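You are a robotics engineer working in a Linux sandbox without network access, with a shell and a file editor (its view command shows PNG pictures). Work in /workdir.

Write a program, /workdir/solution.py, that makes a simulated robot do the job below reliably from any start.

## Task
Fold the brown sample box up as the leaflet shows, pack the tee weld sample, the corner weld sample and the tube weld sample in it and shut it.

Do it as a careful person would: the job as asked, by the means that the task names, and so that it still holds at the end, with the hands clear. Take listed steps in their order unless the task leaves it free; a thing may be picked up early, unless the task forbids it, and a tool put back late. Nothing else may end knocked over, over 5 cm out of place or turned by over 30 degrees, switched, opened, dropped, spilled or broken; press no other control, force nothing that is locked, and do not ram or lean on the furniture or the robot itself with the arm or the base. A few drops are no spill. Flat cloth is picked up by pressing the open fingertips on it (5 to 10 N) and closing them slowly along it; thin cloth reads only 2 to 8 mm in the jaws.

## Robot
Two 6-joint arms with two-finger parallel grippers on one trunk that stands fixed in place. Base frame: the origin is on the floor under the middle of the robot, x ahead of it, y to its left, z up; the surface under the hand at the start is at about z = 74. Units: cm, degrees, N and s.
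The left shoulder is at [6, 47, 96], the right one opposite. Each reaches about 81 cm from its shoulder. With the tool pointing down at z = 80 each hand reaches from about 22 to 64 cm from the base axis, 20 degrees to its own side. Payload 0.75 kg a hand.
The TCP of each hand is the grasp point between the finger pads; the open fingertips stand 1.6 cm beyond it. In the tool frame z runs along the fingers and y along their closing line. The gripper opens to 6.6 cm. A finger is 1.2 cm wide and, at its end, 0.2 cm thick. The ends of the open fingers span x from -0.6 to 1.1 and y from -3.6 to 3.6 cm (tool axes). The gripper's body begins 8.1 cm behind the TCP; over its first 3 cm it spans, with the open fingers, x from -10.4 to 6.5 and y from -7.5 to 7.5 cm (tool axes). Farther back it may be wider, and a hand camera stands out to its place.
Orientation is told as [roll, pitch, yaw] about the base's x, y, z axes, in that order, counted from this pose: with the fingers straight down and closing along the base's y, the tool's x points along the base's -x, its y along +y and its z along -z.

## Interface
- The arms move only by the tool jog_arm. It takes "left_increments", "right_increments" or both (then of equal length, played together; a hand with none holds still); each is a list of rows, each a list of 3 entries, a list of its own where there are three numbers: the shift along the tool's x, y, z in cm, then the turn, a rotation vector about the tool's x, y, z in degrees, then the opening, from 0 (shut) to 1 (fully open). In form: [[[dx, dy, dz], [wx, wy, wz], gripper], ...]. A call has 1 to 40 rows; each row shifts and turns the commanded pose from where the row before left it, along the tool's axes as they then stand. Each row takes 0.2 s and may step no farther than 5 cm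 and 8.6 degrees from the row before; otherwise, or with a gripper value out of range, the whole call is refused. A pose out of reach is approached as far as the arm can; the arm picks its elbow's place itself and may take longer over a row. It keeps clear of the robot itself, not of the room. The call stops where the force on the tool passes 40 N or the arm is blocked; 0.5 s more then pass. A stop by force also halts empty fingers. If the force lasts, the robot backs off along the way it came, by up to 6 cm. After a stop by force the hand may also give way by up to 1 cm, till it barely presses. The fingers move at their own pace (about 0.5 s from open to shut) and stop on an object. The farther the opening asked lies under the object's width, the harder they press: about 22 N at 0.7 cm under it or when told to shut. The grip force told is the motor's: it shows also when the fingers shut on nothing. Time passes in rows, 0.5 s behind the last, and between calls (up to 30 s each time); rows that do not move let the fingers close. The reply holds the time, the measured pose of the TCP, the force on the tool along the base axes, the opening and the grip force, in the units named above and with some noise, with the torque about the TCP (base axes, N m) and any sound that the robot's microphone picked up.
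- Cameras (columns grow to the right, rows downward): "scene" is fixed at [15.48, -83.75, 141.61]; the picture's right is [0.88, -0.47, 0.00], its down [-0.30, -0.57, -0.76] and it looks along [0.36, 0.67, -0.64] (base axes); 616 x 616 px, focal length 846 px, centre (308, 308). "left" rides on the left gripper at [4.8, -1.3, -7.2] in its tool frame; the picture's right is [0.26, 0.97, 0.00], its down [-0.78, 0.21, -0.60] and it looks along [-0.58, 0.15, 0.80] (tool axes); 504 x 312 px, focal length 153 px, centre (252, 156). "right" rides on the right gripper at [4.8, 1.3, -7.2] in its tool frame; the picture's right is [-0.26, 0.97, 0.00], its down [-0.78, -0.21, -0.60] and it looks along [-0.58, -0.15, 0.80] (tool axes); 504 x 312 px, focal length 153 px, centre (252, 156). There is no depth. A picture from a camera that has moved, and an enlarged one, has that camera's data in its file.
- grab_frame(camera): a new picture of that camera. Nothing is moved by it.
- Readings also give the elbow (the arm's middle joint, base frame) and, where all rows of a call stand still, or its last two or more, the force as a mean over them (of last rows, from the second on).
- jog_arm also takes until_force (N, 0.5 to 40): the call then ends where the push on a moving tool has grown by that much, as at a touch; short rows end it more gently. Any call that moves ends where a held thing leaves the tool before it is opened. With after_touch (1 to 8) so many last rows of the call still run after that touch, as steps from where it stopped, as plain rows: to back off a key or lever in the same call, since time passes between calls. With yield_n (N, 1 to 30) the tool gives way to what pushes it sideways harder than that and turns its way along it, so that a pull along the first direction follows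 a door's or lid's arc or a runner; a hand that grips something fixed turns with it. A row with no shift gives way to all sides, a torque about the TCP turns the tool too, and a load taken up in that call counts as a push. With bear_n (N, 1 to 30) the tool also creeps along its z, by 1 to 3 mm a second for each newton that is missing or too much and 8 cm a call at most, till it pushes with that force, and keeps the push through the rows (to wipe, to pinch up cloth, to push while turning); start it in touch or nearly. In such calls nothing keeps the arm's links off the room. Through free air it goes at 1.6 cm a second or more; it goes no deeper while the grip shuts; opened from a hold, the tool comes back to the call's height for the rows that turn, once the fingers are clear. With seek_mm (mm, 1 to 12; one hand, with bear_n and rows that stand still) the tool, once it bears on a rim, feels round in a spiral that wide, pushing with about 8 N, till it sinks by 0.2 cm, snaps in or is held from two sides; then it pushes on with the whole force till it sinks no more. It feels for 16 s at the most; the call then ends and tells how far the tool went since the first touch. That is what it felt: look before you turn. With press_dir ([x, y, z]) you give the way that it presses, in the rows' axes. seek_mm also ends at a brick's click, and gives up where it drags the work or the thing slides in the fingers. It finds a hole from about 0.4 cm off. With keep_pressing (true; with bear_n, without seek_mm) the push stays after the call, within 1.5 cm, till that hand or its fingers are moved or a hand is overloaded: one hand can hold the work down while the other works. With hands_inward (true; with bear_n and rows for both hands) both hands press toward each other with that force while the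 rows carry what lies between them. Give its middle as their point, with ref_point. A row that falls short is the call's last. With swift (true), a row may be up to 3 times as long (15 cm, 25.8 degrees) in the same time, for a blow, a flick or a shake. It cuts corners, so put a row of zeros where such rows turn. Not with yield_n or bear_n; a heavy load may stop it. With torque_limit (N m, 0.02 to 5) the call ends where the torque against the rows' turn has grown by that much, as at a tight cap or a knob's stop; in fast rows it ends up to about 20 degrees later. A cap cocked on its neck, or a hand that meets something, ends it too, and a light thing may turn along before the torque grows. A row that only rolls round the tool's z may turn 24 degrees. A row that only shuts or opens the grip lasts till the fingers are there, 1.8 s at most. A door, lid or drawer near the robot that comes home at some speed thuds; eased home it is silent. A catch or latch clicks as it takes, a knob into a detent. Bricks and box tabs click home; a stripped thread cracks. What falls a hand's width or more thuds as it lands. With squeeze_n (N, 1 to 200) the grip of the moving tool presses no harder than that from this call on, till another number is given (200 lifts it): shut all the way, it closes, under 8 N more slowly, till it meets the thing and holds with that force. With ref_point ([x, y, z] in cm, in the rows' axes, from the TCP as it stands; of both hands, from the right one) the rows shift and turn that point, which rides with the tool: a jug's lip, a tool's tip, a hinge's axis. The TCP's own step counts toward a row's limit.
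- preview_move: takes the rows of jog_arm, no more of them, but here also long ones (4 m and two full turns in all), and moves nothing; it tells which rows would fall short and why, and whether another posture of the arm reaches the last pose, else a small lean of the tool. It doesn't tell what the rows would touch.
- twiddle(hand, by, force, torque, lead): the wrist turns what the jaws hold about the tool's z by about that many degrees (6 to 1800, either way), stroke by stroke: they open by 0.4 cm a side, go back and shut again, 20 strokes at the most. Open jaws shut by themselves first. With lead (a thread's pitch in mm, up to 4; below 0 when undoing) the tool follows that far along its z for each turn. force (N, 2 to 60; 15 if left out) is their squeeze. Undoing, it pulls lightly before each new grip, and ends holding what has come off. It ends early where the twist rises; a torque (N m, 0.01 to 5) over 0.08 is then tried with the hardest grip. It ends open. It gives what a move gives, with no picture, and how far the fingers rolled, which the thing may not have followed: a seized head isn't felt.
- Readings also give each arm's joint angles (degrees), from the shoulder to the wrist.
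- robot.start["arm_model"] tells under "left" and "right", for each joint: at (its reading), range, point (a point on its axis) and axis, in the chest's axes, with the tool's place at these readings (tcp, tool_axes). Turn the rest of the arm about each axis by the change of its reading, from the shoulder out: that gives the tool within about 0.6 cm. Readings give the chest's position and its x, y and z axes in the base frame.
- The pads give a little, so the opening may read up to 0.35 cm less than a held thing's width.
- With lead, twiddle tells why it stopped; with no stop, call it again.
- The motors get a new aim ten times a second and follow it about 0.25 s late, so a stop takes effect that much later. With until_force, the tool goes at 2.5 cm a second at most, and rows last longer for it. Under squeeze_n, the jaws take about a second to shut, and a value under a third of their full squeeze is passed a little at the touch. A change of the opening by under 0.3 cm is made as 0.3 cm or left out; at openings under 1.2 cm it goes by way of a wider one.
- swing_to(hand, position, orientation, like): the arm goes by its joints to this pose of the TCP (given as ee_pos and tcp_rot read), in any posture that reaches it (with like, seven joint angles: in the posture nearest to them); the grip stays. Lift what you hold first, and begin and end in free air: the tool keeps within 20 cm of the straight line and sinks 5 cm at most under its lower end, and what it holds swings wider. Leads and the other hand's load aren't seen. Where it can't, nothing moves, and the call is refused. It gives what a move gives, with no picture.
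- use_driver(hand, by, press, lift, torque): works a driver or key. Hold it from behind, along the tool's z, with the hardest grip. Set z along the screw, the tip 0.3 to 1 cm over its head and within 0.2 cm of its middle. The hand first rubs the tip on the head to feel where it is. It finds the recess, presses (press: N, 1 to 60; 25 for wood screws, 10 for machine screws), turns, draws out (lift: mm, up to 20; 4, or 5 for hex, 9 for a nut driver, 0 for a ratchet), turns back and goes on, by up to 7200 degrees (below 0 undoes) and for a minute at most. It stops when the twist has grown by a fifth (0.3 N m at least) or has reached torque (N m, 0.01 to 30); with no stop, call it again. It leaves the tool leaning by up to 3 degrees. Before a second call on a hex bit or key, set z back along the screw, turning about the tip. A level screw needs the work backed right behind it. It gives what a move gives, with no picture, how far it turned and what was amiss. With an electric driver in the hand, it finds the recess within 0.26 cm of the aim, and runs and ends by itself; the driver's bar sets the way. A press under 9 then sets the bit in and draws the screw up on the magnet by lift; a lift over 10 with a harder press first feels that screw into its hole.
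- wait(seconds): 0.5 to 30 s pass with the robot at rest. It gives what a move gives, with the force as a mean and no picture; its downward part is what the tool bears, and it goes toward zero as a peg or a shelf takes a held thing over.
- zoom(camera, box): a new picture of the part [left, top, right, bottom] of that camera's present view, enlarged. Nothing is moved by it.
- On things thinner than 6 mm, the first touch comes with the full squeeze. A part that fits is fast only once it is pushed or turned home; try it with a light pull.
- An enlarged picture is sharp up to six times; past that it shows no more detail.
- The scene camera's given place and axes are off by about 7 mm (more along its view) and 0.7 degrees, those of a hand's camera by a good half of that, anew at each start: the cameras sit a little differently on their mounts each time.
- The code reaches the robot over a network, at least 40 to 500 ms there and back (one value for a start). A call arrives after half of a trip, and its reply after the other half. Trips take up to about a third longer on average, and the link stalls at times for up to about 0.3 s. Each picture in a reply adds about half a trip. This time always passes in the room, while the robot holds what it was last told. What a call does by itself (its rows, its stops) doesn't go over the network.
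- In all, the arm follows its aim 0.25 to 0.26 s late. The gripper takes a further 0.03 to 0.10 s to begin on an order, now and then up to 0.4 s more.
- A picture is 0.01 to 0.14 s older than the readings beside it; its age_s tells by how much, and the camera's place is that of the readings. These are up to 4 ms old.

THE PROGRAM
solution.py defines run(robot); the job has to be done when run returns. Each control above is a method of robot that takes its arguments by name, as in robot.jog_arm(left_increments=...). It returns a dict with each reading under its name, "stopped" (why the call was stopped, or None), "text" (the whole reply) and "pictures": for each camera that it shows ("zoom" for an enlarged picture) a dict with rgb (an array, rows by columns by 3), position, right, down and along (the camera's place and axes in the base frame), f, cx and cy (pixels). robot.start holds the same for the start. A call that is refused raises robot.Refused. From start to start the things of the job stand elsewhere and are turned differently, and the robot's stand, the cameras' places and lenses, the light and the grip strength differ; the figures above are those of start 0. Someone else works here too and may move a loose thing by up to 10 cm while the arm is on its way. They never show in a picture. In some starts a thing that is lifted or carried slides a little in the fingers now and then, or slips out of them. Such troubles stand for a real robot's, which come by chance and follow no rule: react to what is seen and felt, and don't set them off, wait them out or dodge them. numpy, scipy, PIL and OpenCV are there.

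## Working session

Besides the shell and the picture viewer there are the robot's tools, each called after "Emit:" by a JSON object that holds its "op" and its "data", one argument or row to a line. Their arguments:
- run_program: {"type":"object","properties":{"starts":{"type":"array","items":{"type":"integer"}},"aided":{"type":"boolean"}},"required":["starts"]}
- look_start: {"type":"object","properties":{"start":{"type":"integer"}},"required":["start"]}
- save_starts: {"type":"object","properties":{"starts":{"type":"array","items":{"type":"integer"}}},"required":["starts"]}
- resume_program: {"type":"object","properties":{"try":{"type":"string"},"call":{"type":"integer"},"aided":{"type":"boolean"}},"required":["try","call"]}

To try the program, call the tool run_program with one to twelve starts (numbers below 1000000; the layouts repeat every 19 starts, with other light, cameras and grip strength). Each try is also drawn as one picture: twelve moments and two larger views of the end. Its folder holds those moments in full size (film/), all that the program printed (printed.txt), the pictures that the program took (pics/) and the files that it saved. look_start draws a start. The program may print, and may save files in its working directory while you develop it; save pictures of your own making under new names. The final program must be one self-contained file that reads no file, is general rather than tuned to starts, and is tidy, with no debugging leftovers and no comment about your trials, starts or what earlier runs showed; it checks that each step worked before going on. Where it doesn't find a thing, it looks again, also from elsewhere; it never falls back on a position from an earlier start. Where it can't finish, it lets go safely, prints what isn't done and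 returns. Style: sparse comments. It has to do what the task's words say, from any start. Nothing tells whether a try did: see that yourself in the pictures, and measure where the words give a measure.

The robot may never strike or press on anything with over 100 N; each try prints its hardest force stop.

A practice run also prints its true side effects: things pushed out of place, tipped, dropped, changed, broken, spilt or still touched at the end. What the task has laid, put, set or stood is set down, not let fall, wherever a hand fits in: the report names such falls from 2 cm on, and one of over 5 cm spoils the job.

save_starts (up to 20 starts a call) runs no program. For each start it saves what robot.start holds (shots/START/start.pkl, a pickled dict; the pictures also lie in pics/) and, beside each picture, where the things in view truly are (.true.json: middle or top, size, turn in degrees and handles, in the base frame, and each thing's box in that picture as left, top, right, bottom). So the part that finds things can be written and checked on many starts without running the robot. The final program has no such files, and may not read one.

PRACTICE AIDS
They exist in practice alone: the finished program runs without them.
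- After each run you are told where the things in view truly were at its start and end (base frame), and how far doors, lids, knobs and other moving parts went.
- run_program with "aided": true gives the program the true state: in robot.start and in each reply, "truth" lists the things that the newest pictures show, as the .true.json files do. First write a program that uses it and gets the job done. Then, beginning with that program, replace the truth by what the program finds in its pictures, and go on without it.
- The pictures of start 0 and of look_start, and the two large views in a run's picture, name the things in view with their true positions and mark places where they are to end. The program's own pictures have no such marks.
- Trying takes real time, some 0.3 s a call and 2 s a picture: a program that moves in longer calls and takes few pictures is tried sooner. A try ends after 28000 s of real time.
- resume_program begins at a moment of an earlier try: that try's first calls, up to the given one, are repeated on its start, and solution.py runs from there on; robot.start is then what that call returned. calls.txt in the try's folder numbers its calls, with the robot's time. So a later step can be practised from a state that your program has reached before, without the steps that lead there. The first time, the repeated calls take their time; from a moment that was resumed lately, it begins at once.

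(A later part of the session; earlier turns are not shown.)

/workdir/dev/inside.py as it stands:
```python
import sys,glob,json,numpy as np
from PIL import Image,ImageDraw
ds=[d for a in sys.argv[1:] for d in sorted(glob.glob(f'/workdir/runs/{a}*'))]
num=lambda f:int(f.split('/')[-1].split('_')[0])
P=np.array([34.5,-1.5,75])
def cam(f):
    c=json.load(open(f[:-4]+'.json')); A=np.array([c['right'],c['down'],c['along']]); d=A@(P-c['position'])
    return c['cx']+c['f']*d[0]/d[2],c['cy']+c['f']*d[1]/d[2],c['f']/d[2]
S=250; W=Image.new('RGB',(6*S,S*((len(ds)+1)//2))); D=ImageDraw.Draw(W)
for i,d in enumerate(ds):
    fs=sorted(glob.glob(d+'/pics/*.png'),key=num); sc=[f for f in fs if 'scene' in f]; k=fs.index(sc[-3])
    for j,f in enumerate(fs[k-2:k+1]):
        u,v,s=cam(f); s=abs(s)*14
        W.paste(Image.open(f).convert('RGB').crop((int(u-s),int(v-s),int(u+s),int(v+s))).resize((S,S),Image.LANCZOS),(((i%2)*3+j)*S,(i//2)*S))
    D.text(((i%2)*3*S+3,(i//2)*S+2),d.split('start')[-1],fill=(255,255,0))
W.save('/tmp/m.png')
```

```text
truly, at the start (base frame, cm): brown sample box middle [38.4, 4.3, 74.1], turned -46.0 degrees; tee weld sample middle [28.0, 19.1, 75.0], turned 24.0 degrees; brown sample box inside top [38.5, 4.4, 74.3], turned -46.0 degrees; corner weld sample middle [24.0, 27.9, 75.0], turned 164.0 degrees; tube weld sample middle [53.9, -16.8, 75.0], turned 83.0 degrees; brown sample box left lid wing middle [42.2, 21.9, 74.1], turned to 0.0 degrees (shut 90.0, open 0.0); brown sample box inner wall middle [29.7, -4.2, 74.1], turned to 0.0 degrees (shut 90.0, open 0.0); brown sample box wall top middle [31.3, -2.6, 74.1], turned to -0.0 degrees (shut 90.0, open 0.0); brown sample box front wall middle [32.9, -1.0, 74.1], turned to -0.0 degrees (shut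 90.0, open 0.0); brown sample box left back ear middle [36.2, 17.5, 74.1], turned to 0.0 degrees (shut 90.0, open 0.0); brown sample box left front ear middle [25.1, 6.9, 74.1], turned to -0.0 degrees (shut 90.0, open 0.0); brown sample box right front ear middle [40.5, -9.1, 74.1], turned to -0.0 degrees (shut 90.0, open 0.0); brown sample box lid flap middle [53.8, 19.1, 74.1], turned to 0.0 degrees (shut 90.0, open 0.0); brown sample box lid middle [49.0, 14.5, 74.1], turned to -0.0 degrees (shut 90.0, open 0.0); brown sample box left side middle [30.7, 12.3, 74.1], turned to 0.0 degrees (shut 90.0, open 0.0); brown sample box right side middle [46.1, -3.7, 74.1], turned to 0.0 degrees (shut 90.0, open 0.0)
truly, at the end (base frame, cm): brown sample box inside top [34.8, -2.0, 74.3], turned -31.0 degrees; brown sample box wall top middle [31.9, -6.7, 78.1], turned to 80.3 degrees (shut 90.0, open 0.0); brown sample box front wall middle [31.7, -6.9, 76.1], turned to 89.3 degrees (shut 90.0, open 0.0); brown sample box inner wall middle [32.1, -6.3, 76.3], turned to 98.5 degrees (shut 90.0, open 0.0); brown sample box left side middle [26.9, 2.6, 76.1], turned to 91.8 degrees (shut 90.0, open 0.0); brown sample box right side middle [42.5, -6.9, 76.1], turned to 90.1 degrees (shut 90.0, open 0.0); brown sample box lid middle [35.0, -1.5, 77.7], turned to 96.6 degrees (shut 90.0, open 0.0); brown sample box back wall middle [37.7, 2.8, 76.1], turned to 87.1 degrees (shut 90.0, open 0.0)
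truly, parts that move: brown sample box left lid wing turns from 90 (shut) to 0 (open) degrees: 0 at the start, 0 to 172 on the way, 97.5 at the end; brown sample box inner wall turns from 90 (shut) to 0 (open) degrees: 0 at the start, 0 to 110.9 on the way, 98.5 at the end; brown sample box wall top turns from 90 (shut) to 0 (open) degrees: -0 at the start, -0 to 98.4 on the way, 80.3 at the end; brown sample box front wall turns from 90 (shut) to 0 (open) degrees: -0 at the start, -0 to 91.5 on the way, 89.3 at the end; brown sample box left back ear turns from 90 (shut) to 0 (open) degrees: 0 at the start, -74.5 to 172 on the way, 100.4 at the end; brown sample box left front ear turns from 90 (shut) to 0 (open) degrees: -0 at the start, -74.6 to 169.3 on the way, 89.5 at the end; brown sample box right front ear turns from 90 (shut) to 0 (open) degrees: -0 at the start, -46.9 to 162.7 on the way, 89.5 at the end; brown sample box lid flap turns from 90 (shut) to 0 (open) degrees: 0 at the start, 0 to 106.8 on the way, 82.8 at the end

start 4016: the program ran to its end; ended at 793 s after 521 calls; force stops 0; side effects: none; picture: runs/120_start4016/film.png
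truly, at the start (base frame, cm): brown sample box middle [38.4, -0.5, 74.1], turned -80.0 degrees; tee weld sample middle [34.2, 21.3, 75.0], turned 0.0 degrees; brown sample box inside top [38.6, -0.5, 74.3], turned -80.0 degrees; corner weld sample middle [62.2, 21.0, 75.0], turned -143.0 degrees; tube weld sample middle [40.5, -18.0, 75.0], turned -156.0 degrees; brown sample box right side middle [40.5, -11.4, 74.1], turned to 0.0 degrees (shut 90.0, open 0.0); brown sample box right front ear middle [32.8, -12.8, 74.1], turned to -0.0 degrees (shut 90.0, open 0.0); brown sample box right back ear middle [47.9, -10.0, 74.1], turned to 0.0 degrees (shut 90.0, open 0.0); brown sample box front wall middle [30.9, -1.9, 74.1], turned to -0.0 degrees (shut 90.0, open 0.0); brown sample box wall top middle [28.7, -2.3, 74.1], turned to -0.0 degrees (shut 90.0, open 0.0); brown sample box back wall middle [45.9, 0.9, 74.1], turned to -0.0 degrees (shut 90.0, open 0.0); brown sample box inner wall middle [26.5, -2.7, 74.1], turned to -0.0 degrees (shut 90.0, open 0.0); brown sample box right lid wing middle [55.0, -7.7, 74.1], turned to 0.0 degrees (shut 90.0, open 0.0); brown sample box lid middle [52.9, 2.2, 74.1], turned to -0.0 degrees (shut 90.0, open 0.0); brown sample box left side middle [36.4, 10.4, 74.1], turned to 0.0 degrees (shut 90.0, open 0.0); brown sample box left front ear middle [28.8, 9.0, 74.1], turned to -0.0 degrees (shut 90.0, open 0.0)
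truly, at the end (base frame, cm): brown sample box inside top [34.2, -2.2, 74.3], turned -28.0 degrees; brown sample box wall top middle [31.7, -7.1, 78.1], turned to 80.0 degrees (shut 90.0, open 0.0); brown sample box front wall middle [31.5, -7.4, 76.1], turned to 89.3 degrees (shut 90.0, open 0.0); brown sample box inner wall middle [31.8, -6.8, 76.3], turned to 98.8 degrees (shut 90.0, open 0.0); brown sample box right side middle [42.3, -6.6, 76.1], turned to 90.0 degrees (shut 90.0, open 0.0); brown sample box lid middle [34.5, -1.7, 77.9], turned to 95.0 degrees (shut 90.0, open 0.0); brown sample box left side middle [26.1, 1.9, 76.1], turned to 91.7 degrees (shut 90.0, open 0.0); brown sample box back wall middle [36.8, 2.7, 76.1], turned to 87.0 degrees (shut 90.0, open 0.0)
truly, parts that move: brown sample box right side turns from 90 (shut) to 0 (open) degrees: 0 at the start, -0.1 to 152 on the way, 90 at the end; brown sample box right front ear turns from 90 (shut) to 0 (open) degrees: -0 at the start, -53.2 to 168 on the way, 89.5 at the end; brown sample box right back ear turns from 90 (shut) to 0 (open) degrees: 0 at the start, -53.1 to 172 on the way, 92.2 at the end; brown sample box front wall turns from 90 (shut) to 0 (open) degrees: -0 at the start, -0.2 to 91.6 on the way, 89.3 at the end; brown sample box wall top turns from 90 (shut) to 0 (open) degrees: -0 at the start, -0 to 95.9 on the way, 80 at the end; brown sample box back wall turns from 90 (shut) to 0 (open) degrees: -0 at the start, -0.4 to 91 on the way, 87 at the end; brown sample box inner wall turns from 90 (shut) to 0 (open) degrees: -0 at the start, -0 to 109.6 on the way, 98.8 at the end; brown sample box right lid wing turns from 90 (shut) to 0 (open) degrees: 0 at the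 start, 0 to 170.9 on the way, 97.2 at the end
Trouble in trying to pack the corner sample: the corner sample is not in the jaws.

start 4017: the program ran to its end; ended at 769 s after 456 calls; force stops 0; side effects: none; picture: runs/120_start4017/film.png
truly, at the start (base frame, cm): brown sample box middle [36.2, -3.8, 74.1], turned -35.0 degrees; tee weld sample middle [39.6, 24.9, 75.0], turned -35.0 degrees; brown sample box inside top [36.3, -3.6, 74.3], turned -35.0 degrees; corner weld sample middle [23.6, 20.0, 75.0], turned 99.0 degrees; tube weld sample middle [62.7, -17.9, 75.0], turned 59.0 degrees; brown sample box right front ear middle [40.7, -16.5, 74.1], turned to -0.0 degrees (shut 90.0, open 0.0); brown sample box wall top middle [30.4, -11.8, 74.1], turned to -0.0 degrees (shut 90.0, open 0.0); brown sample box inner wall middle [29.1, -13.7, 74.1], turned to -0.0 degrees (shut 90.0, open 0.0); brown sample box front wall middle [31.7, -10.0, 74.1], turned to -0.0 degrees (shut 90.0, open 0.0); brown sample box right side middle [45.2, -10.2, 74.1], turned to 0.0 degrees (shut 90.0, open 0.0); brown sample box right back ear middle [49.6, -4.0, 74.1], turned to 0.0 degrees (shut 90.0, open 0.0); brown sample box left lid wing middle [36.6, 14.3, 74.1], turned to 0.0 degrees (shut 90.0, open 0.0); brown sample box left back ear middle [31.5, 8.8, 74.1], turned to 0.0 degrees (shut 90.0, open 0.0); brown sample box back wall middle [40.6, 2.5, 74.1], turned to -0.0 degrees (shut 90.0, open 0.0); brown sample box left front ear middle [22.6, -3.6, 74.1], turned to -0.0 degrees (shut 90.0, open 0.0); brown sample box left side middle [27.1, 2.7, 74.1], turned to 0.0 degrees (shut 90.0, open 0.0)
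truly, at the end (base frame, cm): brown sample box inside top [32.8, -2.4, 74.3], turned -41.0 degrees; brown sample box wall top middle [29.2, -6.6, 78.1], turned to 80.4 degrees (shut 90.0, open 0.0); brown sample box front wall middle [29.0, -6.9, 76.1], turned to 89.3 degrees (shut 90.0, open 0.0); brown sample box inner wall middle [29.5, -6.3, 76.3], turned to 98.4 degrees (shut 90.0, open 0.0); brown sample box lid flap middle [29.8, -6.0, 76.3], turned to 85.2 degrees (shut 90.0, open 0.0); brown sample box right side middle [39.7, -8.5, 76.1], turned to 89.8 degrees (shut 90.0, open 0.0); brown sample box right lid wing middle [39.5, -7.8, 76.5], turned to 96.6 degrees (shut 90.0, open 0.0); brown sample box left lid wing middle [26.6, 3.4, 76.5], turned to 96.5 degrees (shut 90.0, open 0.0); brown sample box lid middle [33.2, -2.0, 77.9], turned to 94.2 degrees (shut 90.0, open 0.0); brown sample box left side middle [25.9, 3.4, 76.1], turned to 91.7 degrees (shut 90.0, open 0.0); brown sample box back wall middle [36.5, 1.8, 76.1], turned to 87.1 degrees (shut 90.0, open 0.0); sample box leaflet middle [68.1, 24.0, 87.3], turned -33.0 degrees
truly, parts that move: brown sample box right front ear turns from 90 (shut) to 0 (open) degrees: -0 at the start, -26.4 to 164.6 on the way, 89.5 at the end; brown sample box wall top turns from 90 (shut) to 0 (open) degrees: -0 at the start, -0 to 98.6 on the way, 80.4 at the end; brown sample box inner wall turns from 90 (shut) to 0 (open) degrees: -0 at the start, -0 to 102.7 on the way, 98.4 at the end; brown sample box front wall turns from 90 (shut) to 0 (open) degrees: -0 at the start, -0.2 to 91.4 on the way, 89.3 at the end; brown sample box right side turns from 90 (shut) to 0 (open) degrees: 0 at the start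, 0 to 145.6 on the way, 89.8 at the end; brown sample box right back ear turns from 90 (shut) to 0 (open) degrees: 0 at the start, -26.3 to 172 on the way, 97.3 at the end; brown sample box left lid wing turns from 90 (shut) to 0 (open) degrees: 0 at the start, 0 to 168.9 on the way, 96.5 at the end; brown sample box left back ear turns from 90 (shut) to 0 (open) degrees: 0 at the start, -74 to 172 on the way, 97.9 at the end

start 4018: the program ran to its end; ended at 1173 s after 600 calls; force stops 1, the hardest at 40 N; side effects: none; picture: runs/120_start4018/film.png
truly, at the start (base frame, cm): brown sample box middle [44.8, -20.1, 74.1], turned 95.0 degrees; tee weld sample middle [27.0, -5.0, 75.0], turned 18.0 degrees; brown sample box inside top [44.6, -20.1, 74.3], turned 95.0 degrees; corner weld sample middle [36.0, 11.4, 75.0], turned -135.0 degrees; tube weld sample middle [27.6, -45.2, 75.0], turned -143.0 degrees; brown sample box right lid wing middle [29.0, -11.3, 74.1], turned to 0.0 degrees (shut 90.0, open 0.0); brown sample box right back ear middle [36.3, -9.7, 74.1], turned to 0.0 degrees (shut 90.0, open 0.0); brown sample box right side middle [43.9, -9.1, 74.1], turned to 0.0 degrees (shut 90.0, open 0.0); brown sample box lid middle [30.1, -21.4, 74.1], turned to -0.0 degrees (shut 90.0, open 0.0); brown sample box back wall middle [37.2, -20.8, 74.1], turned to -0.0 degrees (shut 90.0, open 0.0); brown sample box lid flap middle [23.5, -21.9, 74.1], turned to 0.0 degrees (shut 90.0, open 0.0); brown sample box right front ear middle [51.6, -8.4, 74.1], turned to -0.0 degrees (shut 90.0, open 0.0); brown sample box left back ear middle [38.2, -31.8, 74.1], turned to 0.0 degrees (shut 90.0, open 0.0); brown sample box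 left side middle [45.7, -31.2, 74.1], turned to 0.0 degrees (shut 90.0, open 0.0); brown sample box left front ear middle [53.4, -30.5, 74.1], turned to -0.0 degrees (shut 90.0, open 0.0); brown sample box left lid wing middle [30.7, -31.5, 74.1], turned to 0.0 degrees (shut 90.0, open 0.0)
truly, at the end (base frame, cm): brown sample box inside top [35.5, -2.9, 74.3], turned -38.0 degrees; brown sample box wall top middle [32.2, -7.3, 78.1], turned to 79.3 degrees (shut 90.0, open 0.0); brown sample box front wall middle [32.0, -7.5, 76.1], turned to 89.3 degrees (shut 90.0, open 0.0); brown sample box inner wall middle [32.4, -7.0, 76.3], turned to 99.4 degrees (shut 90.0, open 0.0); brown sample box right side middle [42.7, -8.6, 76.1], turned to 89.7 degrees (shut 90.0, open 0.0); brown sample box right lid wing middle [42.5, -7.8, 76.4], turned to 97.6 degrees (shut 90.0, open 0.0); brown sample box lid middle [35.9, -2.5, 77.8], turned to 95.6 degrees (shut 90.0, open 0.0); brown sample box left side middle [28.2, 2.5, 76.1], turned to 90.7 degrees (shut 90.0, open 0.0); brown sample box back wall middle [39.0, 1.5, 76.1], turned to 87.0 degrees (shut 90.0, open 0.0)
truly, parts that move: brown sample box right lid wing turns from 90 (shut) to 0 (open) degrees: 0 at the start, 0 to 171.4 on the way, 97.6 at the end; brown sample box right back ear turns from 90 (shut) to 0 (open) degrees: 0 at the start, -38.2 to 172 on the way, 89.3 at the end; brown sample box right side turns from 90 (shut) to 0 (open) degrees: 0 at the start, -0.1 to 148.9 on the way, 89.7 at the end; brown sample box lid turns from 90 (shut) to 0 (open) degrees: -0 at the start, -3 to 95.6 on the way, 95.6 at the end; brown sample box back wall turns from 90 (shut) to 0 (open) degrees: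 -0 at the start, -0.8 to 90.9 on the way, 87 at the end; brown sample box lid flap turns from 90 (shut) to 0 (open) degrees: 0 at the start, 0 to 117.4 on the way, 83.8 at the end; brown sample box right front ear turns from 90 (shut) to 0 (open) degrees: -0 at the start, -38.2 to 164.6 on the way, 89.5 at the end; brown sample box left back ear turns from 90 (shut) to 0 (open) degrees: 0 at the start, -74.4 to 172 on the way, 96.1 at the end
Trouble in trying to fold a side up: a hand was stopped: stopped in row 2 (left hand): the force on the tool passed its limit at 40 N (the readings are from after the stop); the commanded pose is now the measured one.
Trouble in trying to pack the tube sample: the tube sample is not in the jaws.

start 4019: the program ran to its end; ended at 815 s after 492 calls; force stops 2, the hardest at 40 N; side effects: none; picture: runs/120_start4019/film.png
truly, at the start (base frame, cm): brown sample box middle [40.6, 12.9, 74.1], turned -64.0 degrees; tee weld sample middle [35.9, 34.5, 75.0], turned 124.0 degrees; brown sample box inside top [40.7, 13.0, 74.3], turned -64.0 degrees; corner weld sample middle [24.6, 31.6, 75.0], turned -96.0 degrees; tube weld sample middle [52.8, -5.5, 75.0], turned -95.0 degrees; brown sample box inner wall middle [29.6, 7.6, 74.1], turned to 0.0 degrees (shut 90.0, open 0.0); brown sample box right front ear middle [38.4, -0.5, 74.1], turned to -0.0 degrees (shut 90.0, open 0.0); brown sample box wall top middle [31.6, 8.6, 74.1], turned to -0.0 degrees (shut 90.0, open 0.0); brown sample box front wall middle [33.7, 9.6, 74.1], turned to -0.0 degrees (shut 90.0, open 0.0); brown sample box right side middle [45.4, 2.9, 74.1], turned to 0.0 degrees (shut 90.0, open 0.0); brown sample box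 left back ear middle [42.5, 26.2, 74.1], turned to 0.0 degrees (shut 90.0, open 0.0); brown sample box left side middle [35.7, 22.9, 74.1], turned to 0.0 degrees (shut 90.0, open 0.0); brown sample box left front ear middle [28.8, 19.5, 74.1], turned to -0.0 degrees (shut 90.0, open 0.0); sample box leaflet middle [62.1, 42.7, 87.3], turned -39.0 degrees; brown sample box left lid wing middle [49.7, 28.5, 74.1], turned to 0.0 degrees (shut 90.0, open 0.0); brown sample box right back ear middle [52.2, 6.2, 74.1], turned to 0.0 degrees (shut 90.0, open 0.0)
truly, at the end (base frame, cm): brown sample box inside top [35.4, 0.0, 74.3], turned -38.0 degrees; brown sample box left side middle [28.1, 5.5, 76.1], turned to 90.8 degrees (shut 90.0, open 0.0); brown sample box wall top middle [32.0, -4.3, 78.1], turned to 80.7 degrees (shut 90.0, open 0.0); brown sample box front wall middle [31.8, -4.6, 76.1], turned to 89.3 degrees (shut 90.0, open 0.0); brown sample box inner wall middle [32.3, -4.0, 76.2], turned to 98.1 degrees (shut 90.0, open 0.0); brown sample box lid flap middle [32.5, -3.7, 75.9], turned to 82.8 degrees (shut 90.0, open 0.0); brown sample box back wall middle [38.9, 4.4, 76.1], turned to 87.1 degrees (shut 90.0, open 0.0); brown sample box right side middle [42.5, -5.7, 76.1], turned to 90.0 degrees (shut 90.0, open 0.0); brown sample box lid middle [35.7, 0.5, 77.7], turned to 96.6 degrees (shut 90.0, open 0.0); brown sample box right lid wing middle [42.4, -4.9, 76.3], turned to 95.1 degrees (shut 90.0, open 0.0); sample box leaflet middle [62.1, 42.7, 87.3], turned -39.0 degrees
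truly, parts that move: brown sample box inner wall turns from 90 (shut) to 0 (open) degrees: 0 at the start, 0 to 109.8 on the way, 98.1 at the end; brown sample box right front ear turns from 90 (shut) to 0 (open) degrees: -0 at the start, -44 to 164.4 on the way, 89.5 at the end; brown sample box wall top turns from 90 (shut) to 0 (open) degrees: -0 at the start, -0 to 98.4 on the way, 80.7 at the end; brown sample box front wall turns from 90 (shut) to 0 (open) degrees: -0 at the start, -0 to 91.5 on the way, 89.3 at the end; brown sample box right side turns from 90 (shut) to 0 (open) degrees: 0 at the start, -0.4 to 150.7 on the way, 90 at the end; brown sample box left back ear turns from 90 (shut) to 0 (open) degrees: 0 at the start, -62.4 to 172 on the way, 93.3 at the end; brown sample box left side turns from 90 (shut) to 0 (open) degrees: 0 at the start, -0.1 to 155.4 on the way, 90.8 at the end; brown sample box left front ear turns from 90 (shut) to 0 (open) degrees: -0 at the start, -62.4 to 164.4 on the way, 89.5 at the end
Trouble in trying to fold a side up: a hand was stopped: stopped in row 5 (left hand): the force on the tool passed its limit at 40 N (the readings are from after the stop); the commanded pose is now the measured one.
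Trouble in trying to fold a side up: a hand was stopped: stopped in row 5 (left hand): the force on the tool passed its limit at 40 N (the readings are from after the stop); the commanded pose is now the measured one.

start 4020: the program ran to its end; ended at 737 s after 463 calls; force stops 0; side effects: none; picture: runs/120_start4020/film.png
truly, at the start (base frame, cm): brown sample box middle [37.9, 10.3, 74.1], turned -56.0 degrees; tee weld sample middle [35.7, 30.4, 75.0], turned 58.0 degrees; brown sample box inside top [38.0, 10.4, 74.3], turned -56.0 degrees; corner weld sample middle [25.5, 32.5, 75.0], turned -79.0 degrees; tube weld sample middle [52.6, -7.6, 75.0], turned 123.0 degrees; brown sample box left lid wing middle [44.7, 27.1, 74.1], turned to 0.0 degrees (shut 90.0, open 0.0); brown sample box left back ear middle [38.0, 23.7, 74.1], turned to 0.0 degrees (shut 90.0, open 0.0); brown sample box inner wall middle [27.7, 3.6, 74.1], turned to 0.0 degrees (shut 90.0, open 0.0); brown sample box wall top middle [29.6, 4.8, 74.1], turned to -0.0 degrees (shut 90.0, open 0.0); brown sample box front wall middle [31.5, 6.1, 74.1], turned to -0.0 degrees (shut 90.0, open 0.0); brown sample box right front ear middle [37.6, -3.2, 74.1], turned to -0.0 degrees (shut 90.0, open 0.0); sample box leaflet middle [69.9, 34.8, 87.3], turned -38.0 degrees; brown sample box left side middle [31.7, 19.6, 74.1], turned to 0.0 degrees (shut 90.0, open 0.0); brown sample box lid flap middle [55.6, 22.2, 74.1], turned to 0.0 degrees (shut 90.0, open 0.0); brown sample box lid middle [50.1, 18.5, 74.1], turned to -0.0 degrees (shut 90.0, open 0.0); brown sample box right side middle [44.0, 1.1, 74.1], turned to 0.0 degrees (shut 90.0, open 0.0)
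truly, at the end (base frame, cm): brown sample box inside top [32.7, -1.1, 74.3], turned -39.0 degrees; brown sample box wall top middle [29.2, -5.4, 78.1], turned to 80.6 degrees (shut 90.0, open 0.0); brown sample box front wall middle [29.0, -5.6, 76.1], turned to 89.3 degrees (shut 90.0, open 0.0); brown sample box left lid wing middle [26.3, 4.6, 76.5], turned to 97.0 degrees (shut 90.0, open 0.0); brown sample box inner wall middle [29.4, -5.1, 76.2], turned to 98.2 degrees (shut 90.0, open 0.0); brown sample box left side middle [25.5, 4.5, 76.1], turned to 91.7 degrees (shut 90.0, open 0.0); brown sample box lid flap middle [29.7, -4.7, 76.1], turned to 84.3 degrees (shut 90.0, open 0.0); brown sample box right side middle [39.6, -7.0, 76.1], turned to 90.6 degrees (shut 90.0, open 0.0); brown sample box right lid wing middle [39.5, -6.3, 76.5], turned to 96.8 degrees (shut 90.0, open 0.0); brown sample box back wall middle [36.2, 3.2, 76.1], turned to 87.0 degrees (shut 90.0, open 0.0); brown sample box lid middle [33.0, -0.7, 77.9], turned to 95.1 degrees (shut 90.0, open 0.0); sample box leaflet middle [69.9, 34.8, 87.3], turned -38.0 degrees
truly, parts that move: brown sample box left lid wing turns from 90 (shut) to 0 (open) degrees: 0 at the start, 0 to 172 on the way, 97 at the end; brown sample box left back ear turns from 90 (shut) to 0 (open) degrees: 0 at the start, -71.3 to 172 on the way, 98.6 at the end; brown sample box inner wall turns from 90 (shut) to 0 (open) degrees: 0 at the start, 0 to 110.2 on the way, 98.2 at the end; brown sample box wall top turns from 90 (shut) to 0 (open) degrees: -0 at the start, -0 to 98.6 on the way, 80.6 at the end; brown sample box front wall turns from 90 (shut) to 0 (open) degrees: -0 at the start, -0 to 91.6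 on the way, 89.3 at the end; brown sample box right front ear turns from 90 (shut) to 0 (open) degrees: -0 at the start, -50.1 to 167.4 on the way, 89.5 at the end; brown sample box left side turns from 90 (shut) to 0 (open) degrees: 0 at the start, 0 to 158.3 on the way, 91.7 at the end; brown sample box lid flap turns from 90 (shut) to 0 (open) degrees: 0 at the start, 0 to 110.3 on the way, 84.3 at the end

start 4021: the program ran to its end; ended at 908 s after 520 calls; force stops 0; side effects: none; picture: runs/120_start4021/film.png
truly, at the start (base frame, cm): brown sample box middle [46.5, -2.7, 74.1], turned 75.0 degrees; tee weld sample middle [27.7, 23.3, 75.0], turned -3.0 degrees; brown sample box inside top [46.3, -2.7, 74.3], turned 75.0 degrees; corner weld sample middle [43.9, 33.5, 75.0], turned -1.0 degrees; tube weld sample middle [29.0, -13.8, 75.0], turned 9.0 degrees; brown sample box left back ear middle [36.3, -11.5, 74.1], turned to 0.0 degrees (shut 90.0, open 0.0); brown sample box left lid wing middle [29.4, -8.6, 74.1], turned to 0.0 degrees (shut 90.0, open 0.0); brown sample box back wall middle [39.1, -0.8, 74.1], turned to -0.0 degrees (shut 90.0, open 0.0); brown sample box lid middle [32.2, 1.1, 74.1], turned to -0.0 degrees (shut 90.0, open 0.0); brown sample box left side middle [43.6, -13.5, 74.1], turned to 0.0 degrees (shut 90.0, open 0.0); brown sample box lid flap middle [25.8, 2.8, 74.1], turned to 0.0 degrees (shut 90.0, open 0.0); brown sample box right lid wing middle [34.6, 10.9, 74.1], turned to 0.0 degrees (shut 90.0, open 0.0); brown sample box right back ear middle [42.0, 9.9, 74.1], turned to 0.0 degrees (shut 90.0, open 0.0); brown sample box left front ear middle [51.1, -15.4, 74.1], turned to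 -0.0 degrees (shut 90.0, open 0.0); brown sample box front wall middle [53.8, -4.7, 74.1], turned to -0.0 degrees (shut 90.0, open 0.0); brown sample box right side middle [49.3, 8.0, 74.1], turned to 0.0 degrees (shut 90.0, open 0.0)
truly, at the end (base frame, cm): brown sample box inside top [35.4, -3.0, 74.3], turned -39.0 degrees; brown sample box wall top middle [31.9, -7.3, 78.1], turned to 80.2 degrees (shut 90.0, open 0.0); brown sample box front wall middle [31.7, -7.6, 76.1], turned to 89.3 degrees (shut 90.0, open 0.0); brown sample box inner wall middle [32.2, -7.0, 76.3], turned to 98.6 degrees (shut 90.0, open 0.0); brown sample box right side middle [42.4, -8.9, 76.1], turned to 89.7 degrees (shut 90.0, open 0.0); brown sample box left side middle [28.2, 2.5, 76.1], turned to 91.7 degrees (shut 90.0, open 0.0); brown sample box lid middle [35.7, -2.7, 77.7], turned to 95.7 degrees (shut 90.0, open 0.0); brown sample box back wall middle [38.9, 1.3, 76.1], turned to 87.9 degrees (shut 90.0, open 0.0)
truly, parts that move: brown sample box left back ear turns from 90 (shut) to 0 (open) degrees: 0 at the start, -70.5 to 172 on the way, 101.8 at the end; brown sample box left lid wing turns from 90 (shut) to 0 (open) degrees: 0 at the start, 0 to 170.1 on the way, 96.5 at the end; brown sample box back wall turns from 90 (shut) to 0 (open) degrees: -0 at the start, -0.2 to 91.2 on the way, 87.9 at the end; brown sample box lid turns from 90 (shut) to 0 (open) degrees: -0 at the start, -3.3 to 95.7 on the way, 95.7 at the end; brown sample box left side turns from 90 (shut) to 0 (open) degrees: 0 at the start, -0.1 to 158 on the way, 91.7 at the end; brown sample box lid flap turns from 90 (shut) to 0 (open) degrees: 0 at the start, 0 to 115.7 on the way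, 83.9 at the end; brown sample box right lid wing turns from 90 (shut) to 0 (open) degrees: 0 at the start, 0 to 170.6 on the way, 97.4 at the end; brown sample box right back ear turns from 90 (shut) to 0 (open) degrees: 0 at the start, -61.3 to 172 on the way, 101.9 at the end

start 4022: the program ran to its end; ended at 954 s after 547 calls; force stops 0; side effects: none; picture: runs/120_start4022/film.png
truly, at the start (base frame, cm): brown sample box middle [37.6, -10.2, 74.1], turned -102.0 degrees; tee weld sample middle [37.4, 15.7, 75.0], turned -55.0 degrees; brown sample box inside top [37.8, -10.3, 74.3], turned -102.0 degrees; corner weld sample middle [51.5, 9.7, 75.0], turned 161.0 degrees; tube weld sample middle [38.7, -29.1, 75.0], turned -5.0 degrees; brown sample box right side middle [35.2, -21.1, 74.1], turned to 0.0 degrees (shut 90.0, open 0.0); brown sample box left side middle [40.0, 0.6, 74.1], turned to 0.0 degrees (shut 90.0, open 0.0); brown sample box left front ear middle [32.4, 2.2, 74.1], turned to -0.0 degrees (shut 90.0, open 0.0); brown sample box right back ear middle [42.6, -22.7, 74.1], turned to 0.0 degrees (shut 90.0, open 0.0); brown sample box right front ear middle [27.7, -19.4, 74.1], turned to -0.0 degrees (shut 90.0, open 0.0); brown sample box left back ear middle [47.3, -1.0, 74.1], turned to 0.0 degrees (shut 90.0, open 0.0); brown sample box back wall middle [45.1, -11.9, 74.1], turned to -0.0 degrees (shut 90.0, open 0.0); brown sample box front wall middle [30.2, -8.6, 74.1], turned to -0.0 degrees (shut 90.0, open 0.0); brown sample box right lid wing middle [50.1, -23.3, 74.1], turned to 0.0 degrees (shut 90.0, open 0.0); brown sample box wall top middle [27.9, -8.1, 74.1], turned to -0.0 degrees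 (shut 90.0, open 0.0); brown sample box inner wall middle [25.7, -7.7, 74.1], turned to -0.0 degrees (shut 90.0, open 0.0)
truly, at the end (base frame, cm): brown sample box inside top [32.9, 1.7, 74.3], turned -36.0 degrees; brown sample box left side middle [25.4, 7.0, 76.1], turned to 91.0 degrees (shut 90.0, open 0.0); brown sample box back wall middle [36.2, 6.3, 76.1], turned to 87.0 degrees (shut 90.0, open 0.0); brown sample box wall top middle [29.6, -2.7, 78.1], turned to 79.5 degrees (shut 90.0, open 0.0); brown sample box lid middle [33.2, 2.2, 77.8], turned to 95.5 degrees (shut 90.0, open 0.0); brown sample box front wall middle [29.4, -3.0, 76.1], turned to 89.3 degrees (shut 90.0, open 0.0); brown sample box inner wall middle [29.8, -2.4, 76.3], turned to 99.3 degrees (shut 90.0, open 0.0); brown sample box right side middle [40.1, -3.8, 76.1], turned to 89.8 degrees (shut 90.0, open 0.0)
truly, parts that move: brown sample box right side turns from 90 (shut) to 0 (open) degrees: 0 at the start, 0 to 145.2 on the way, 89.8 at the end; brown sample box left side turns from 90 (shut) to 0 (open) degrees: 0 at the start, -0.1 to 156.3 on the way, 91 at the end; brown sample box left front ear turns from 90 (shut) to 0 (open) degrees: -0 at the start, -65.5 to 162.5 on the way, 89.5 at the end; brown sample box right back ear turns from 90 (shut) to 0 (open) degrees: 0 at the start, -25.7 to 172 on the way, 89.3 at the end; brown sample box right front ear turns from 90 (shut) to 0 (open) degrees: -0 at the start, -25.7 to 164.8 on the way, 89.5 at the end; brown sample box left back ear turns from 90 (shut) to 0 (open) degrees: 0 at the start, -65.5 to 172.1 on the way, 92.7 at the end; brown sample box back wall turns from 90 (shut) to 0 (open) degrees: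 -0 at the start, -0.7 to 90.8 on the way, 87 at the end; brown sample box front wall turns from 90 (shut) to 0 (open) degrees: -0 at the start, -0.2 to 91.4 on the way, 89.3 at the end
Trouble in trying to put the tube sample aside: the tube sample is not in the jaws.

start 4023: the program ran to its end; ended at 810 s after 508 calls; force stops 0; side effects: none; picture: runs/120_start4023/film.png
truly, at the start (base frame, cm): brown sample box middle [39.4, -1.7, 74.1], turned 58.0 degrees; tee weld sample middle [52.8, 22.2, 75.0], turned 81.0 degrees; brown sample box inside top [39.3, -1.6, 74.3], turned 58.0 degrees; corner weld sample middle [34.3, 20.8, 75.0], turned 90.0 degrees; tube weld sample middle [44.7, -22.8, 75.0], turned 49.0 degrees; brown sample box right lid wing middle [32.0, 14.7, 74.1], turned to 0.0 degrees (shut 90.0, open 0.0); brown sample box left back ear middle [27.2, -7.2, 74.1], turned to 0.0 degrees (shut 90.0, open 0.0); brown sample box right back ear middle [38.8, 11.7, 74.1], turned to 0.0 degrees (shut 90.0, open 0.0); brown sample box left side middle [33.6, -11.2, 74.1], turned to 0.0 degrees (shut 90.0, open 0.0); brown sample box lid middle [26.9, 6.0, 74.1], turned to -0.0 degrees (shut 90.0, open 0.0); brown sample box left lid wing middle [21.4, -2.5, 74.1], turned to 0.0 degrees (shut 90.0, open 0.0); brown sample box back wall middle [32.9, 2.3, 74.1], turned to -0.0 degrees (shut 90.0, open 0.0); brown sample box lid flap middle [21.2, 9.5, 74.1], turned to -0.0 degrees (shut 90.0, open 0.0); brown sample box right side middle [45.3, 7.7, 74.1], turned to 0.0 degrees (shut 90.0, open 0.0); brown sample box left front ear middle [40.2, -15.2, 74.1], turned to 0.0 degrees (shut 90.0, open 0.0); brown sample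 box front wall middle [45.9, -5.7, 74.1], turned to -0.0 degrees (shut 90.0, open 0.0)
truly, at the end (base frame, cm): brown sample box inside top [33.9, -3.3, 74.3], turned -34.0 degrees; brown sample box wall top middle [30.8, -7.9, 78.1], turned to 81.1 degrees (shut 90.0, open 0.0); brown sample box front wall middle [30.6, -8.2, 76.1], turned to 89.3 degrees (shut 90.0, open 0.0); brown sample box inner wall middle [31.0, -7.6, 76.2], turned to 97.7 degrees (shut 90.0, open 0.0); brown sample box right side middle [41.4, -8.6, 76.1], turned to 89.8 degrees (shut 90.0, open 0.0); brown sample box right lid wing middle [41.2, -7.8, 76.4], turned to 96.8 degrees (shut 90.0, open 0.0); brown sample box lid middle [34.2, -2.9, 77.8], turned to 95.2 degrees (shut 90.0, open 0.0); brown sample box left side middle [26.2, 1.6, 76.1], turned to 91.1 degrees (shut 90.0, open 0.0); brown sample box back wall middle [37.0, 1.3, 76.1], turned to 87.1 degrees (shut 90.0, open 0.0)
truly, parts that move: brown sample box right lid wing turns from 90 (shut) to 0 (open) degrees: 0 at the start, 0 to 171.7 on the way, 96.8 at the end; brown sample box left back ear turns from 90 (shut) to 0 (open) degrees: 0 at the start, -58.6 to 172 on the way, 97 at the end; brown sample box right back ear turns from 90 (shut) to 0 (open) degrees: 0 at the start, -26.1 to 172 on the way, 90.5 at the end; brown sample box left side turns from 90 (shut) to 0 (open) degrees: 0 at the start, 0 to 154.2 on the way, 91.1 at the end; brown sample box lid turns from 90 (shut) to 0 (open) degrees: -0 at the start, -4.1 to 95.2 on the way, 95.2 at the end; brown sample box left lid wing turns from 90 (shut) to 0 (open) degrees: 0 at the start, 0 to 169.6 on the way, 96.3 at the end; brown sample box back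 wall turns from 90 (shut) to 0 (open) degrees: -0 at the start, -0.7 to 91 on the way, 87.1 at the end; brown sample box lid flap turns from 90 (shut) to 0 (open) degrees: -0 at the start, -0 to 112.4 on the way, 84.2 at the end
```

```bash
cd /workdir && python3 dev/inside.py 120_ && cp /tmp/m.png /tmp/in120.png; cat dev/mk.sh; cat dev/quiet.py; cat dev/dbg.py | head -120; grep -n "def fold_side" -A45 src/f_fold.py; grep -n "UNTIL" src/*.py dev/dbg.py
```

```text
#!/bin/sh
# mk.sh [UNTIL] ["checkpoint.pkl ..."] [extra.py]
cd /workdir; cat src/*.py dev/dbg.py $3 > solution.py
python3 - "$1" $2 >> solution.py <<'EOP'
import sys,base64,zlib,pickle
print('UNTIL=%r'%sys.argv[1])
B=[open(f,'rb').read() for f in sys.argv[2:]]
print('STATE=%r'%([base64.b64encode(zlib.compress(b)).decode() for b in B] or None))
for f,b in zip(sys.argv[2:],B): print(f,'resume at call',pickle.loads(b)['n'],file=sys.stderr)
EOP
python3 -m py_compile solution.py

def snap(j,p=(0,0,2),half=18,tag='',*vals): note('  snap',stamp(j),tag,*vals)
def peek(j,tag,*vals): note('  peek',stamp(j),tag,*vals)
_take=Rig.take
def _t(s,r):
    _take(s,r); F={h:round(float(length(a.force))) for h,a in s.arms.items() if length(a.force)>30}
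    if F and hasattr(s.robot,'n'): note('  FORCE',s.robot.n,F,[f.name for f in traceback.extract_stack() if f.name not in('play','move','go','_t','wait')][-2:])
Rig.take=_t
import pickle, base64, zlib, time, traceback
np.set_printoptions(precision=2,suppress=True,linewidth=200)
_log=open('log.txt','w'); _G={'spy':None,'v':None}
def note(*a):
    _log.write(' '.join(str(round(float(x),2)) if isinstance(x,(float,np.floating)) else str(x) for x in a).replace('np.float64','').replace('\n',' ')+'\n'); _log.flush()
def tparse(r):
    t=r.get('truth',[]); t=t['things'] if isinstance(t,dict) else t
    return {x['name'].replace('brown sample box ','').replace('brown sample box','box'):x for x in t}
SHORT={'left side':('ls',('side',-1)),'right side':('rs',('side',1)),'left front ear':('lfe',('front ear',-1)),'right front ear':('rfe',('front ear',1)),'left back ear':('lbe',('back ear',-1)),'right back ear':('rbe',('back ear',1)),'front wall':('fw','front'),'wall top':('wt','top'),'inner wall':('iw','inner'),'back wall':('bw','back'),'lid':('lid','lid'),'left lid wing':('lw',('wing',-1)),'right lid wing':('rw',('wing',1)),'lid flap':('fl','flap')}
def angs(j,T,box=None):
    box=box or j.box; out=[]
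    for k,(s,n) in SHORT.items():
        e=box.angles[n]+(box.angles['base'] if n=='back' else 0); t=T[k]['now'] if k in T else None
        if n in j.locked and (t is None or abs(t-e)<15) or j.locked and 'ear' in k and (t is None or abs(t-e)<15): continue
        if abs(e)>1 or t is not None and abs(t)>1: out.append(f"{s}={e:.0f}"+(f"/{t:.0f}" if t is not None else ''))
    if box.angles['base']>1: out.append(f"base={box.angles['base']:.0f}")
    out.append(str(box.place.round(1)))
    if 'box' in T: d=box.place-[*T['box']['centre'][:2],T['box']['yaw']]; d[2]=wrap(d[2]); out.append('err'+str(d.round(1))+(f" TILT {T['box']['tilt']}" if T['box']['tilt'] else ''))
    return ' '.join(out)
class Spy:
    def __init__(s,robot,n=0): s._r=robot; s.n=n; s.start=robot.start; s.Refused=robot.Refused; s.clock=0; s.T={}; s.aided='truth' in robot.start; _G['spy']=s; s.t0=time.time()
    def __getattr__(s,k):
        f=getattr(s._r,k)
        def g(**kw):
            r=f(**kw); s.n+=1; s.clock=r.get('clock',s.clock)
            if k=='grab_frame': _G['md5']=hashlib.md5(np.ascontiguousarray(r['pictures'][kw['camera']]['rgb']).tobytes()).hexdigest()
            if k in('jog_arm','wait','swing_to'): s.T={}
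            else: s.T.update(tparse(r))
            for l in r['text'].split('\n'):
                if any(w in l.lower() for w in ('click','thud','sound','heard','crack')): note('  SOUND',l[:150])
            if k=='jog_arm':
                if r['stopped']: note('  STOP',s.n,r['stopped'][:120])
                for l in r['text'].split('\n'):
                    if any(w in l for w in ('short','clear','reach','itself')): note('  TEXT',s.n,l[:200])
            return r
        return g
def stamp(j): return f'#{j.robot.n} t={j.robot.clock:.0f}'
def snap(j,p=(0,0,2),half=18,tag='',*vals):
    if not j.box: return
    v=_G['v']; P=j.box.world(p); u,w=v.project(P); s=half*v.f/((P-v.eye)@v.axes[:,2])
    s=min(s,307); u=np.clip(u,s,616-s); w=np.clip(w,s,616-s)
    j.robot.zoom(camera='scene',box=[int(u-s),int(w-s),int(u+s),int(w+s)]); note('  snap',stamp(j),tag,*vals,angs(j,j.robot.T))
def peek(j,tag,*vals):
    if j.robot.aided: snap(j,(0,2,2),18,tag,*vals)
    else: note('  peek',stamp(j),tag,*vals)
def looked(j,views,box,matched,missed,wide): note('  look',stamp(j),'WIDE'*wide,f'{matched}/{missed}',angs(j,j.robot.T,box))
def spotted(j,views,found):
    T=j.robot.T; out=[]
    for k,p in found.items():
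        t=T.get(k+' weld sample'); out.append(f'{k} {p.round(1)}'+(' err'+str((p-[*t['centre'][:2],t['yaw']]).round(1)) if t else ''))
    note('  spotted',stamp(j),*out)
def _plain(o):
    if isinstance(o,dict): return {k:_plain(v) for k,v in o.items()}
    if isinstance(o,list): return [_plain(v) for v in o]
    if isinstance(o,tuple): return tuple(_plain(v) for v in o)
    if type(o).__name__ in ('Box','Arm'): return ('@',type(o).__name__,_plain(o.__dict__))
    return o
def _rich(o):
    if isinstance(o,dict): return {k:_rich(v) for k,v in o.items()}
    if isinstance(o,list): return [_rich(v) for v in o]
    if isinstance(o,tuple) and len(o)==3 and isinstance(o[0],str) and o[0]=='@':
        x=globals()[o[1]].__new__(globals()[o[1]]); x.__dict__.update(_rich(o[2])); return x
    if isinstance(o,tuple): return tuple(_rich(v) for v in o)
    return o
class Enough(Exception): pass
import hashlib
_view,_relook=Bench.view,Bench.relook
def _v(j,camera):
    v=_view(j,camera); _G.setdefault('views',[]).append(dict(cam=camera,md5=_G['md5'],eye=v.eye,axes=v.axes,f=v.f,centre=v.centre,q=getattr(v,'q',None))); return v
def _r(j,hoped=()):
    _G['views']=[]; d=dict(n=j.robot.n,box=_plain(j.box),hoped=dict(hoped),doubts=list(j.doubts),locked=list(j.locked),arms={h:(a.q+a.offset,a.gap) for h,a in j.rig.arms.items()},shoulders={h:a.shoulder for h,a in j.rig.arms.items()},table=j.table,by=traceback.extract_stack()[-2].name)
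    try: return _relook(j,hoped)
    finally:
        d.update(views=_G['views'],found=_plain(j.box),truth=dict(j.robot.T))
        with open('looks.pkl','ab') as f: pickle.dump(d,f)
Bench.view,Bench.relook=_v,_r
def save(j,name):
    d={k:v for k,v in j.__dict__.items() if k not in('robot','rig','sightings','rng')}
    pickle.dump(dict(job=_plain(d),arms=_plain(j.rig.arms),n=j.robot.n,scene=_G['pic'],stage=_G['stage']),open(f'ck_{name}.pkl','wb'))
    note('CHECKPOINT',name,stamp(j),f'real {time.time()-j.robot.t0:.0f}')
    if name==UNTIL: raise Enough
def run(robot):
    if STATE is None or robot.start.get('clock',0)<1:
        j=Job(Spy(robot)); _G['pic']={**robot.start['pictures']['scene'],'rgb':np.zeros((4,4,3),np.uint8)}; first=0
    else:
        d=min((pickle.loads(zlib.decompress(base64.b64decode(x))) for x in STATE),key=lambda d:sum(length(d['arms'][h][2]['told'][0]-robot.start[h+'_ee_pos']) for h in HANDS)); j=Job.__new__(Job); j.__dict__.update(_rich(d['job'])); j.robot=Spy(robot,d['n']); j.rng=np.random.default_rng(0); j.sightings=[]; j.surveyed=[]
        j.press=7; j.rig=Rig.__new__(Rig); j.rig.robot=j.robot; j.rig.arms=_rich(d['arms']); j.rig.heard=''; j.rig.carrying=None; j.rig.adrift=False; j.rig.take(robot.start); _G['pic']=d['scene']; first=d['stage']
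    _G['v']=View(_G['pic'])
    try:
        if 'experiment' in globals(): return experiment(j)
        for i,(name,stage) in list(enumerate(STAGES.items()))[first:]:
            _G['stage']=i; stage(j); _G['stage']=i+1; save(j,stage.__name__)
        note('DONE',stamp(j))
    except Enough: pass
    except Trouble as e:
        note('GAVE UP',e); snap(j)
    except Exception:
        note('CRASH',traceback.format_exc()[-900:])
88:    def fold_side(self, s):
89-        """Folds a side well past upright and holds it there a while, so that it springs back to upright."""
90-        hand, plane = self.set_up(*self.side_plan(s))
91-        name, way, peak, table = ('side', s), self.side_way(plane), 150, 0
92-        if self.box.angles[name] < 10:
93-            self.doubts = [any_angle(name, 0, 40)]
94-            table = self.pick_edge(hand, plane, HEIGHT, 42, min(5.6 + 1.5 * self.whim, 7))
95-            self.relook({name: 14})
96-            if self.box.angles[name] < 8:
97-                return
98-        self.doubts = [[{name: a, ('front ear', s): -20 * (a > 70), ('back ear', s): -20 * (a > 70)} for a in range(0, 121, 8)]]
99-        holder, hold = self.holding
100-        self.go(**{hand: way[1], holder: (vec(*self.tip(holder)[:2], hold[-1][0][2]),)}, step=0.6)
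101-        self.go(**{hand: way[2:]}, step=0.5)
102-        for force in (6, 8, 10, 12, 14, 14, 14):
103-            u, z = plane.outer(self.box, self.rig[hand])
104-            angle = np.degrees(np.arctan2(z - table - HALF_CARD, u)) % 360
105-            if angle > peak - 2:
106-                break
107-            self.go(**{hand: plane.on_face(2.9, peak, force)}, rest=3)
108-        peek(self, 'peak', angle, force)
109-        self.go(**{hand: plane.on_face(2.9, peak, 3)})
110-        self.rig.wait(15)
111-        self.creased.add(name)
112-        self.go(**{hand: [plane.on_face(3, a) for a in (130, 110, 90)] + [plane.finger(2, z) for z in (3.5, 7)]})
113-        self.relook(self.doubts[0][11])
114-
115-    def ear_way(self, name, flip, tilt):
116-        """The jaws take the corner between side and ear, turn with it and squeeze it flat. They rise, to keep the ear off the card."""
117-        way, radius, s, t = [], 2.7, name[1], PANELS[name].away[1]
118-        for a in (min(self.box.angles[name], -32) - 30, -25, 0, 25, 50, 75, 100, 120, 138, 152, 172 if t > 0 else 162):
119-            along, face = vec(-s * sin(a), t * cos(a), 0), vec(s * cos(a), t * sin(a), 0)
120-            on_ear = radius * along + np.interp(a, (0, 90, 172), (0.6, 0.5, 0.15)) * face
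121-            on_side = vec(s * np.interp(a, (0, 60, 120, 172), (1.8, 1.3, 0.5, 0.15)), -t * radius, 0)
122-            across = on_ear - on_side
123-            towards = np.degrees(np.arctan2(-across[0] * s * t, across[1] * s * t))
124-            push = -face * resistance(3.4, max(a, 0), radius) * (a < 110)
125-            way.append((vec(s * SIDE_X, t * EAR_Y, np.interp(a, (-25, 75), (1.1, 2.3))) + (on_ear + on_side) / 2, tool(towards + 90 - 90 * flip, tilt, towards),
126-                        min(1, length(across) / SPAN), push))
127-        entry = way[0][0] + vec(s * HEIGHT * max(cos(self.box.angles['side', s]), 0), 0, 0)
128-        back = [(p, R, grip, NO_PUSH) for p, R, grip, _ in way[-3:-8:-1]]
129-        return [(entry + UP * z, *way[0][1:]) for z in (4, 0)] + way[1:] + back + [(back[-1][0] + vec(2.5 * s, 0, 4), *back[-1][1:])]
130-
131-    def ear_plan(self, name):
132-        s = name[1]
133-        return (Ways(partial(self.ear_way, name), lambda flip, tilt: (15 - tilt) / 20, FLIPS, (15, 8, 0), check=[1, 3, 5, 7, 9, 11, -1]),
dev/dbg.py:81:    if name==UNTIL: raise Enough
```

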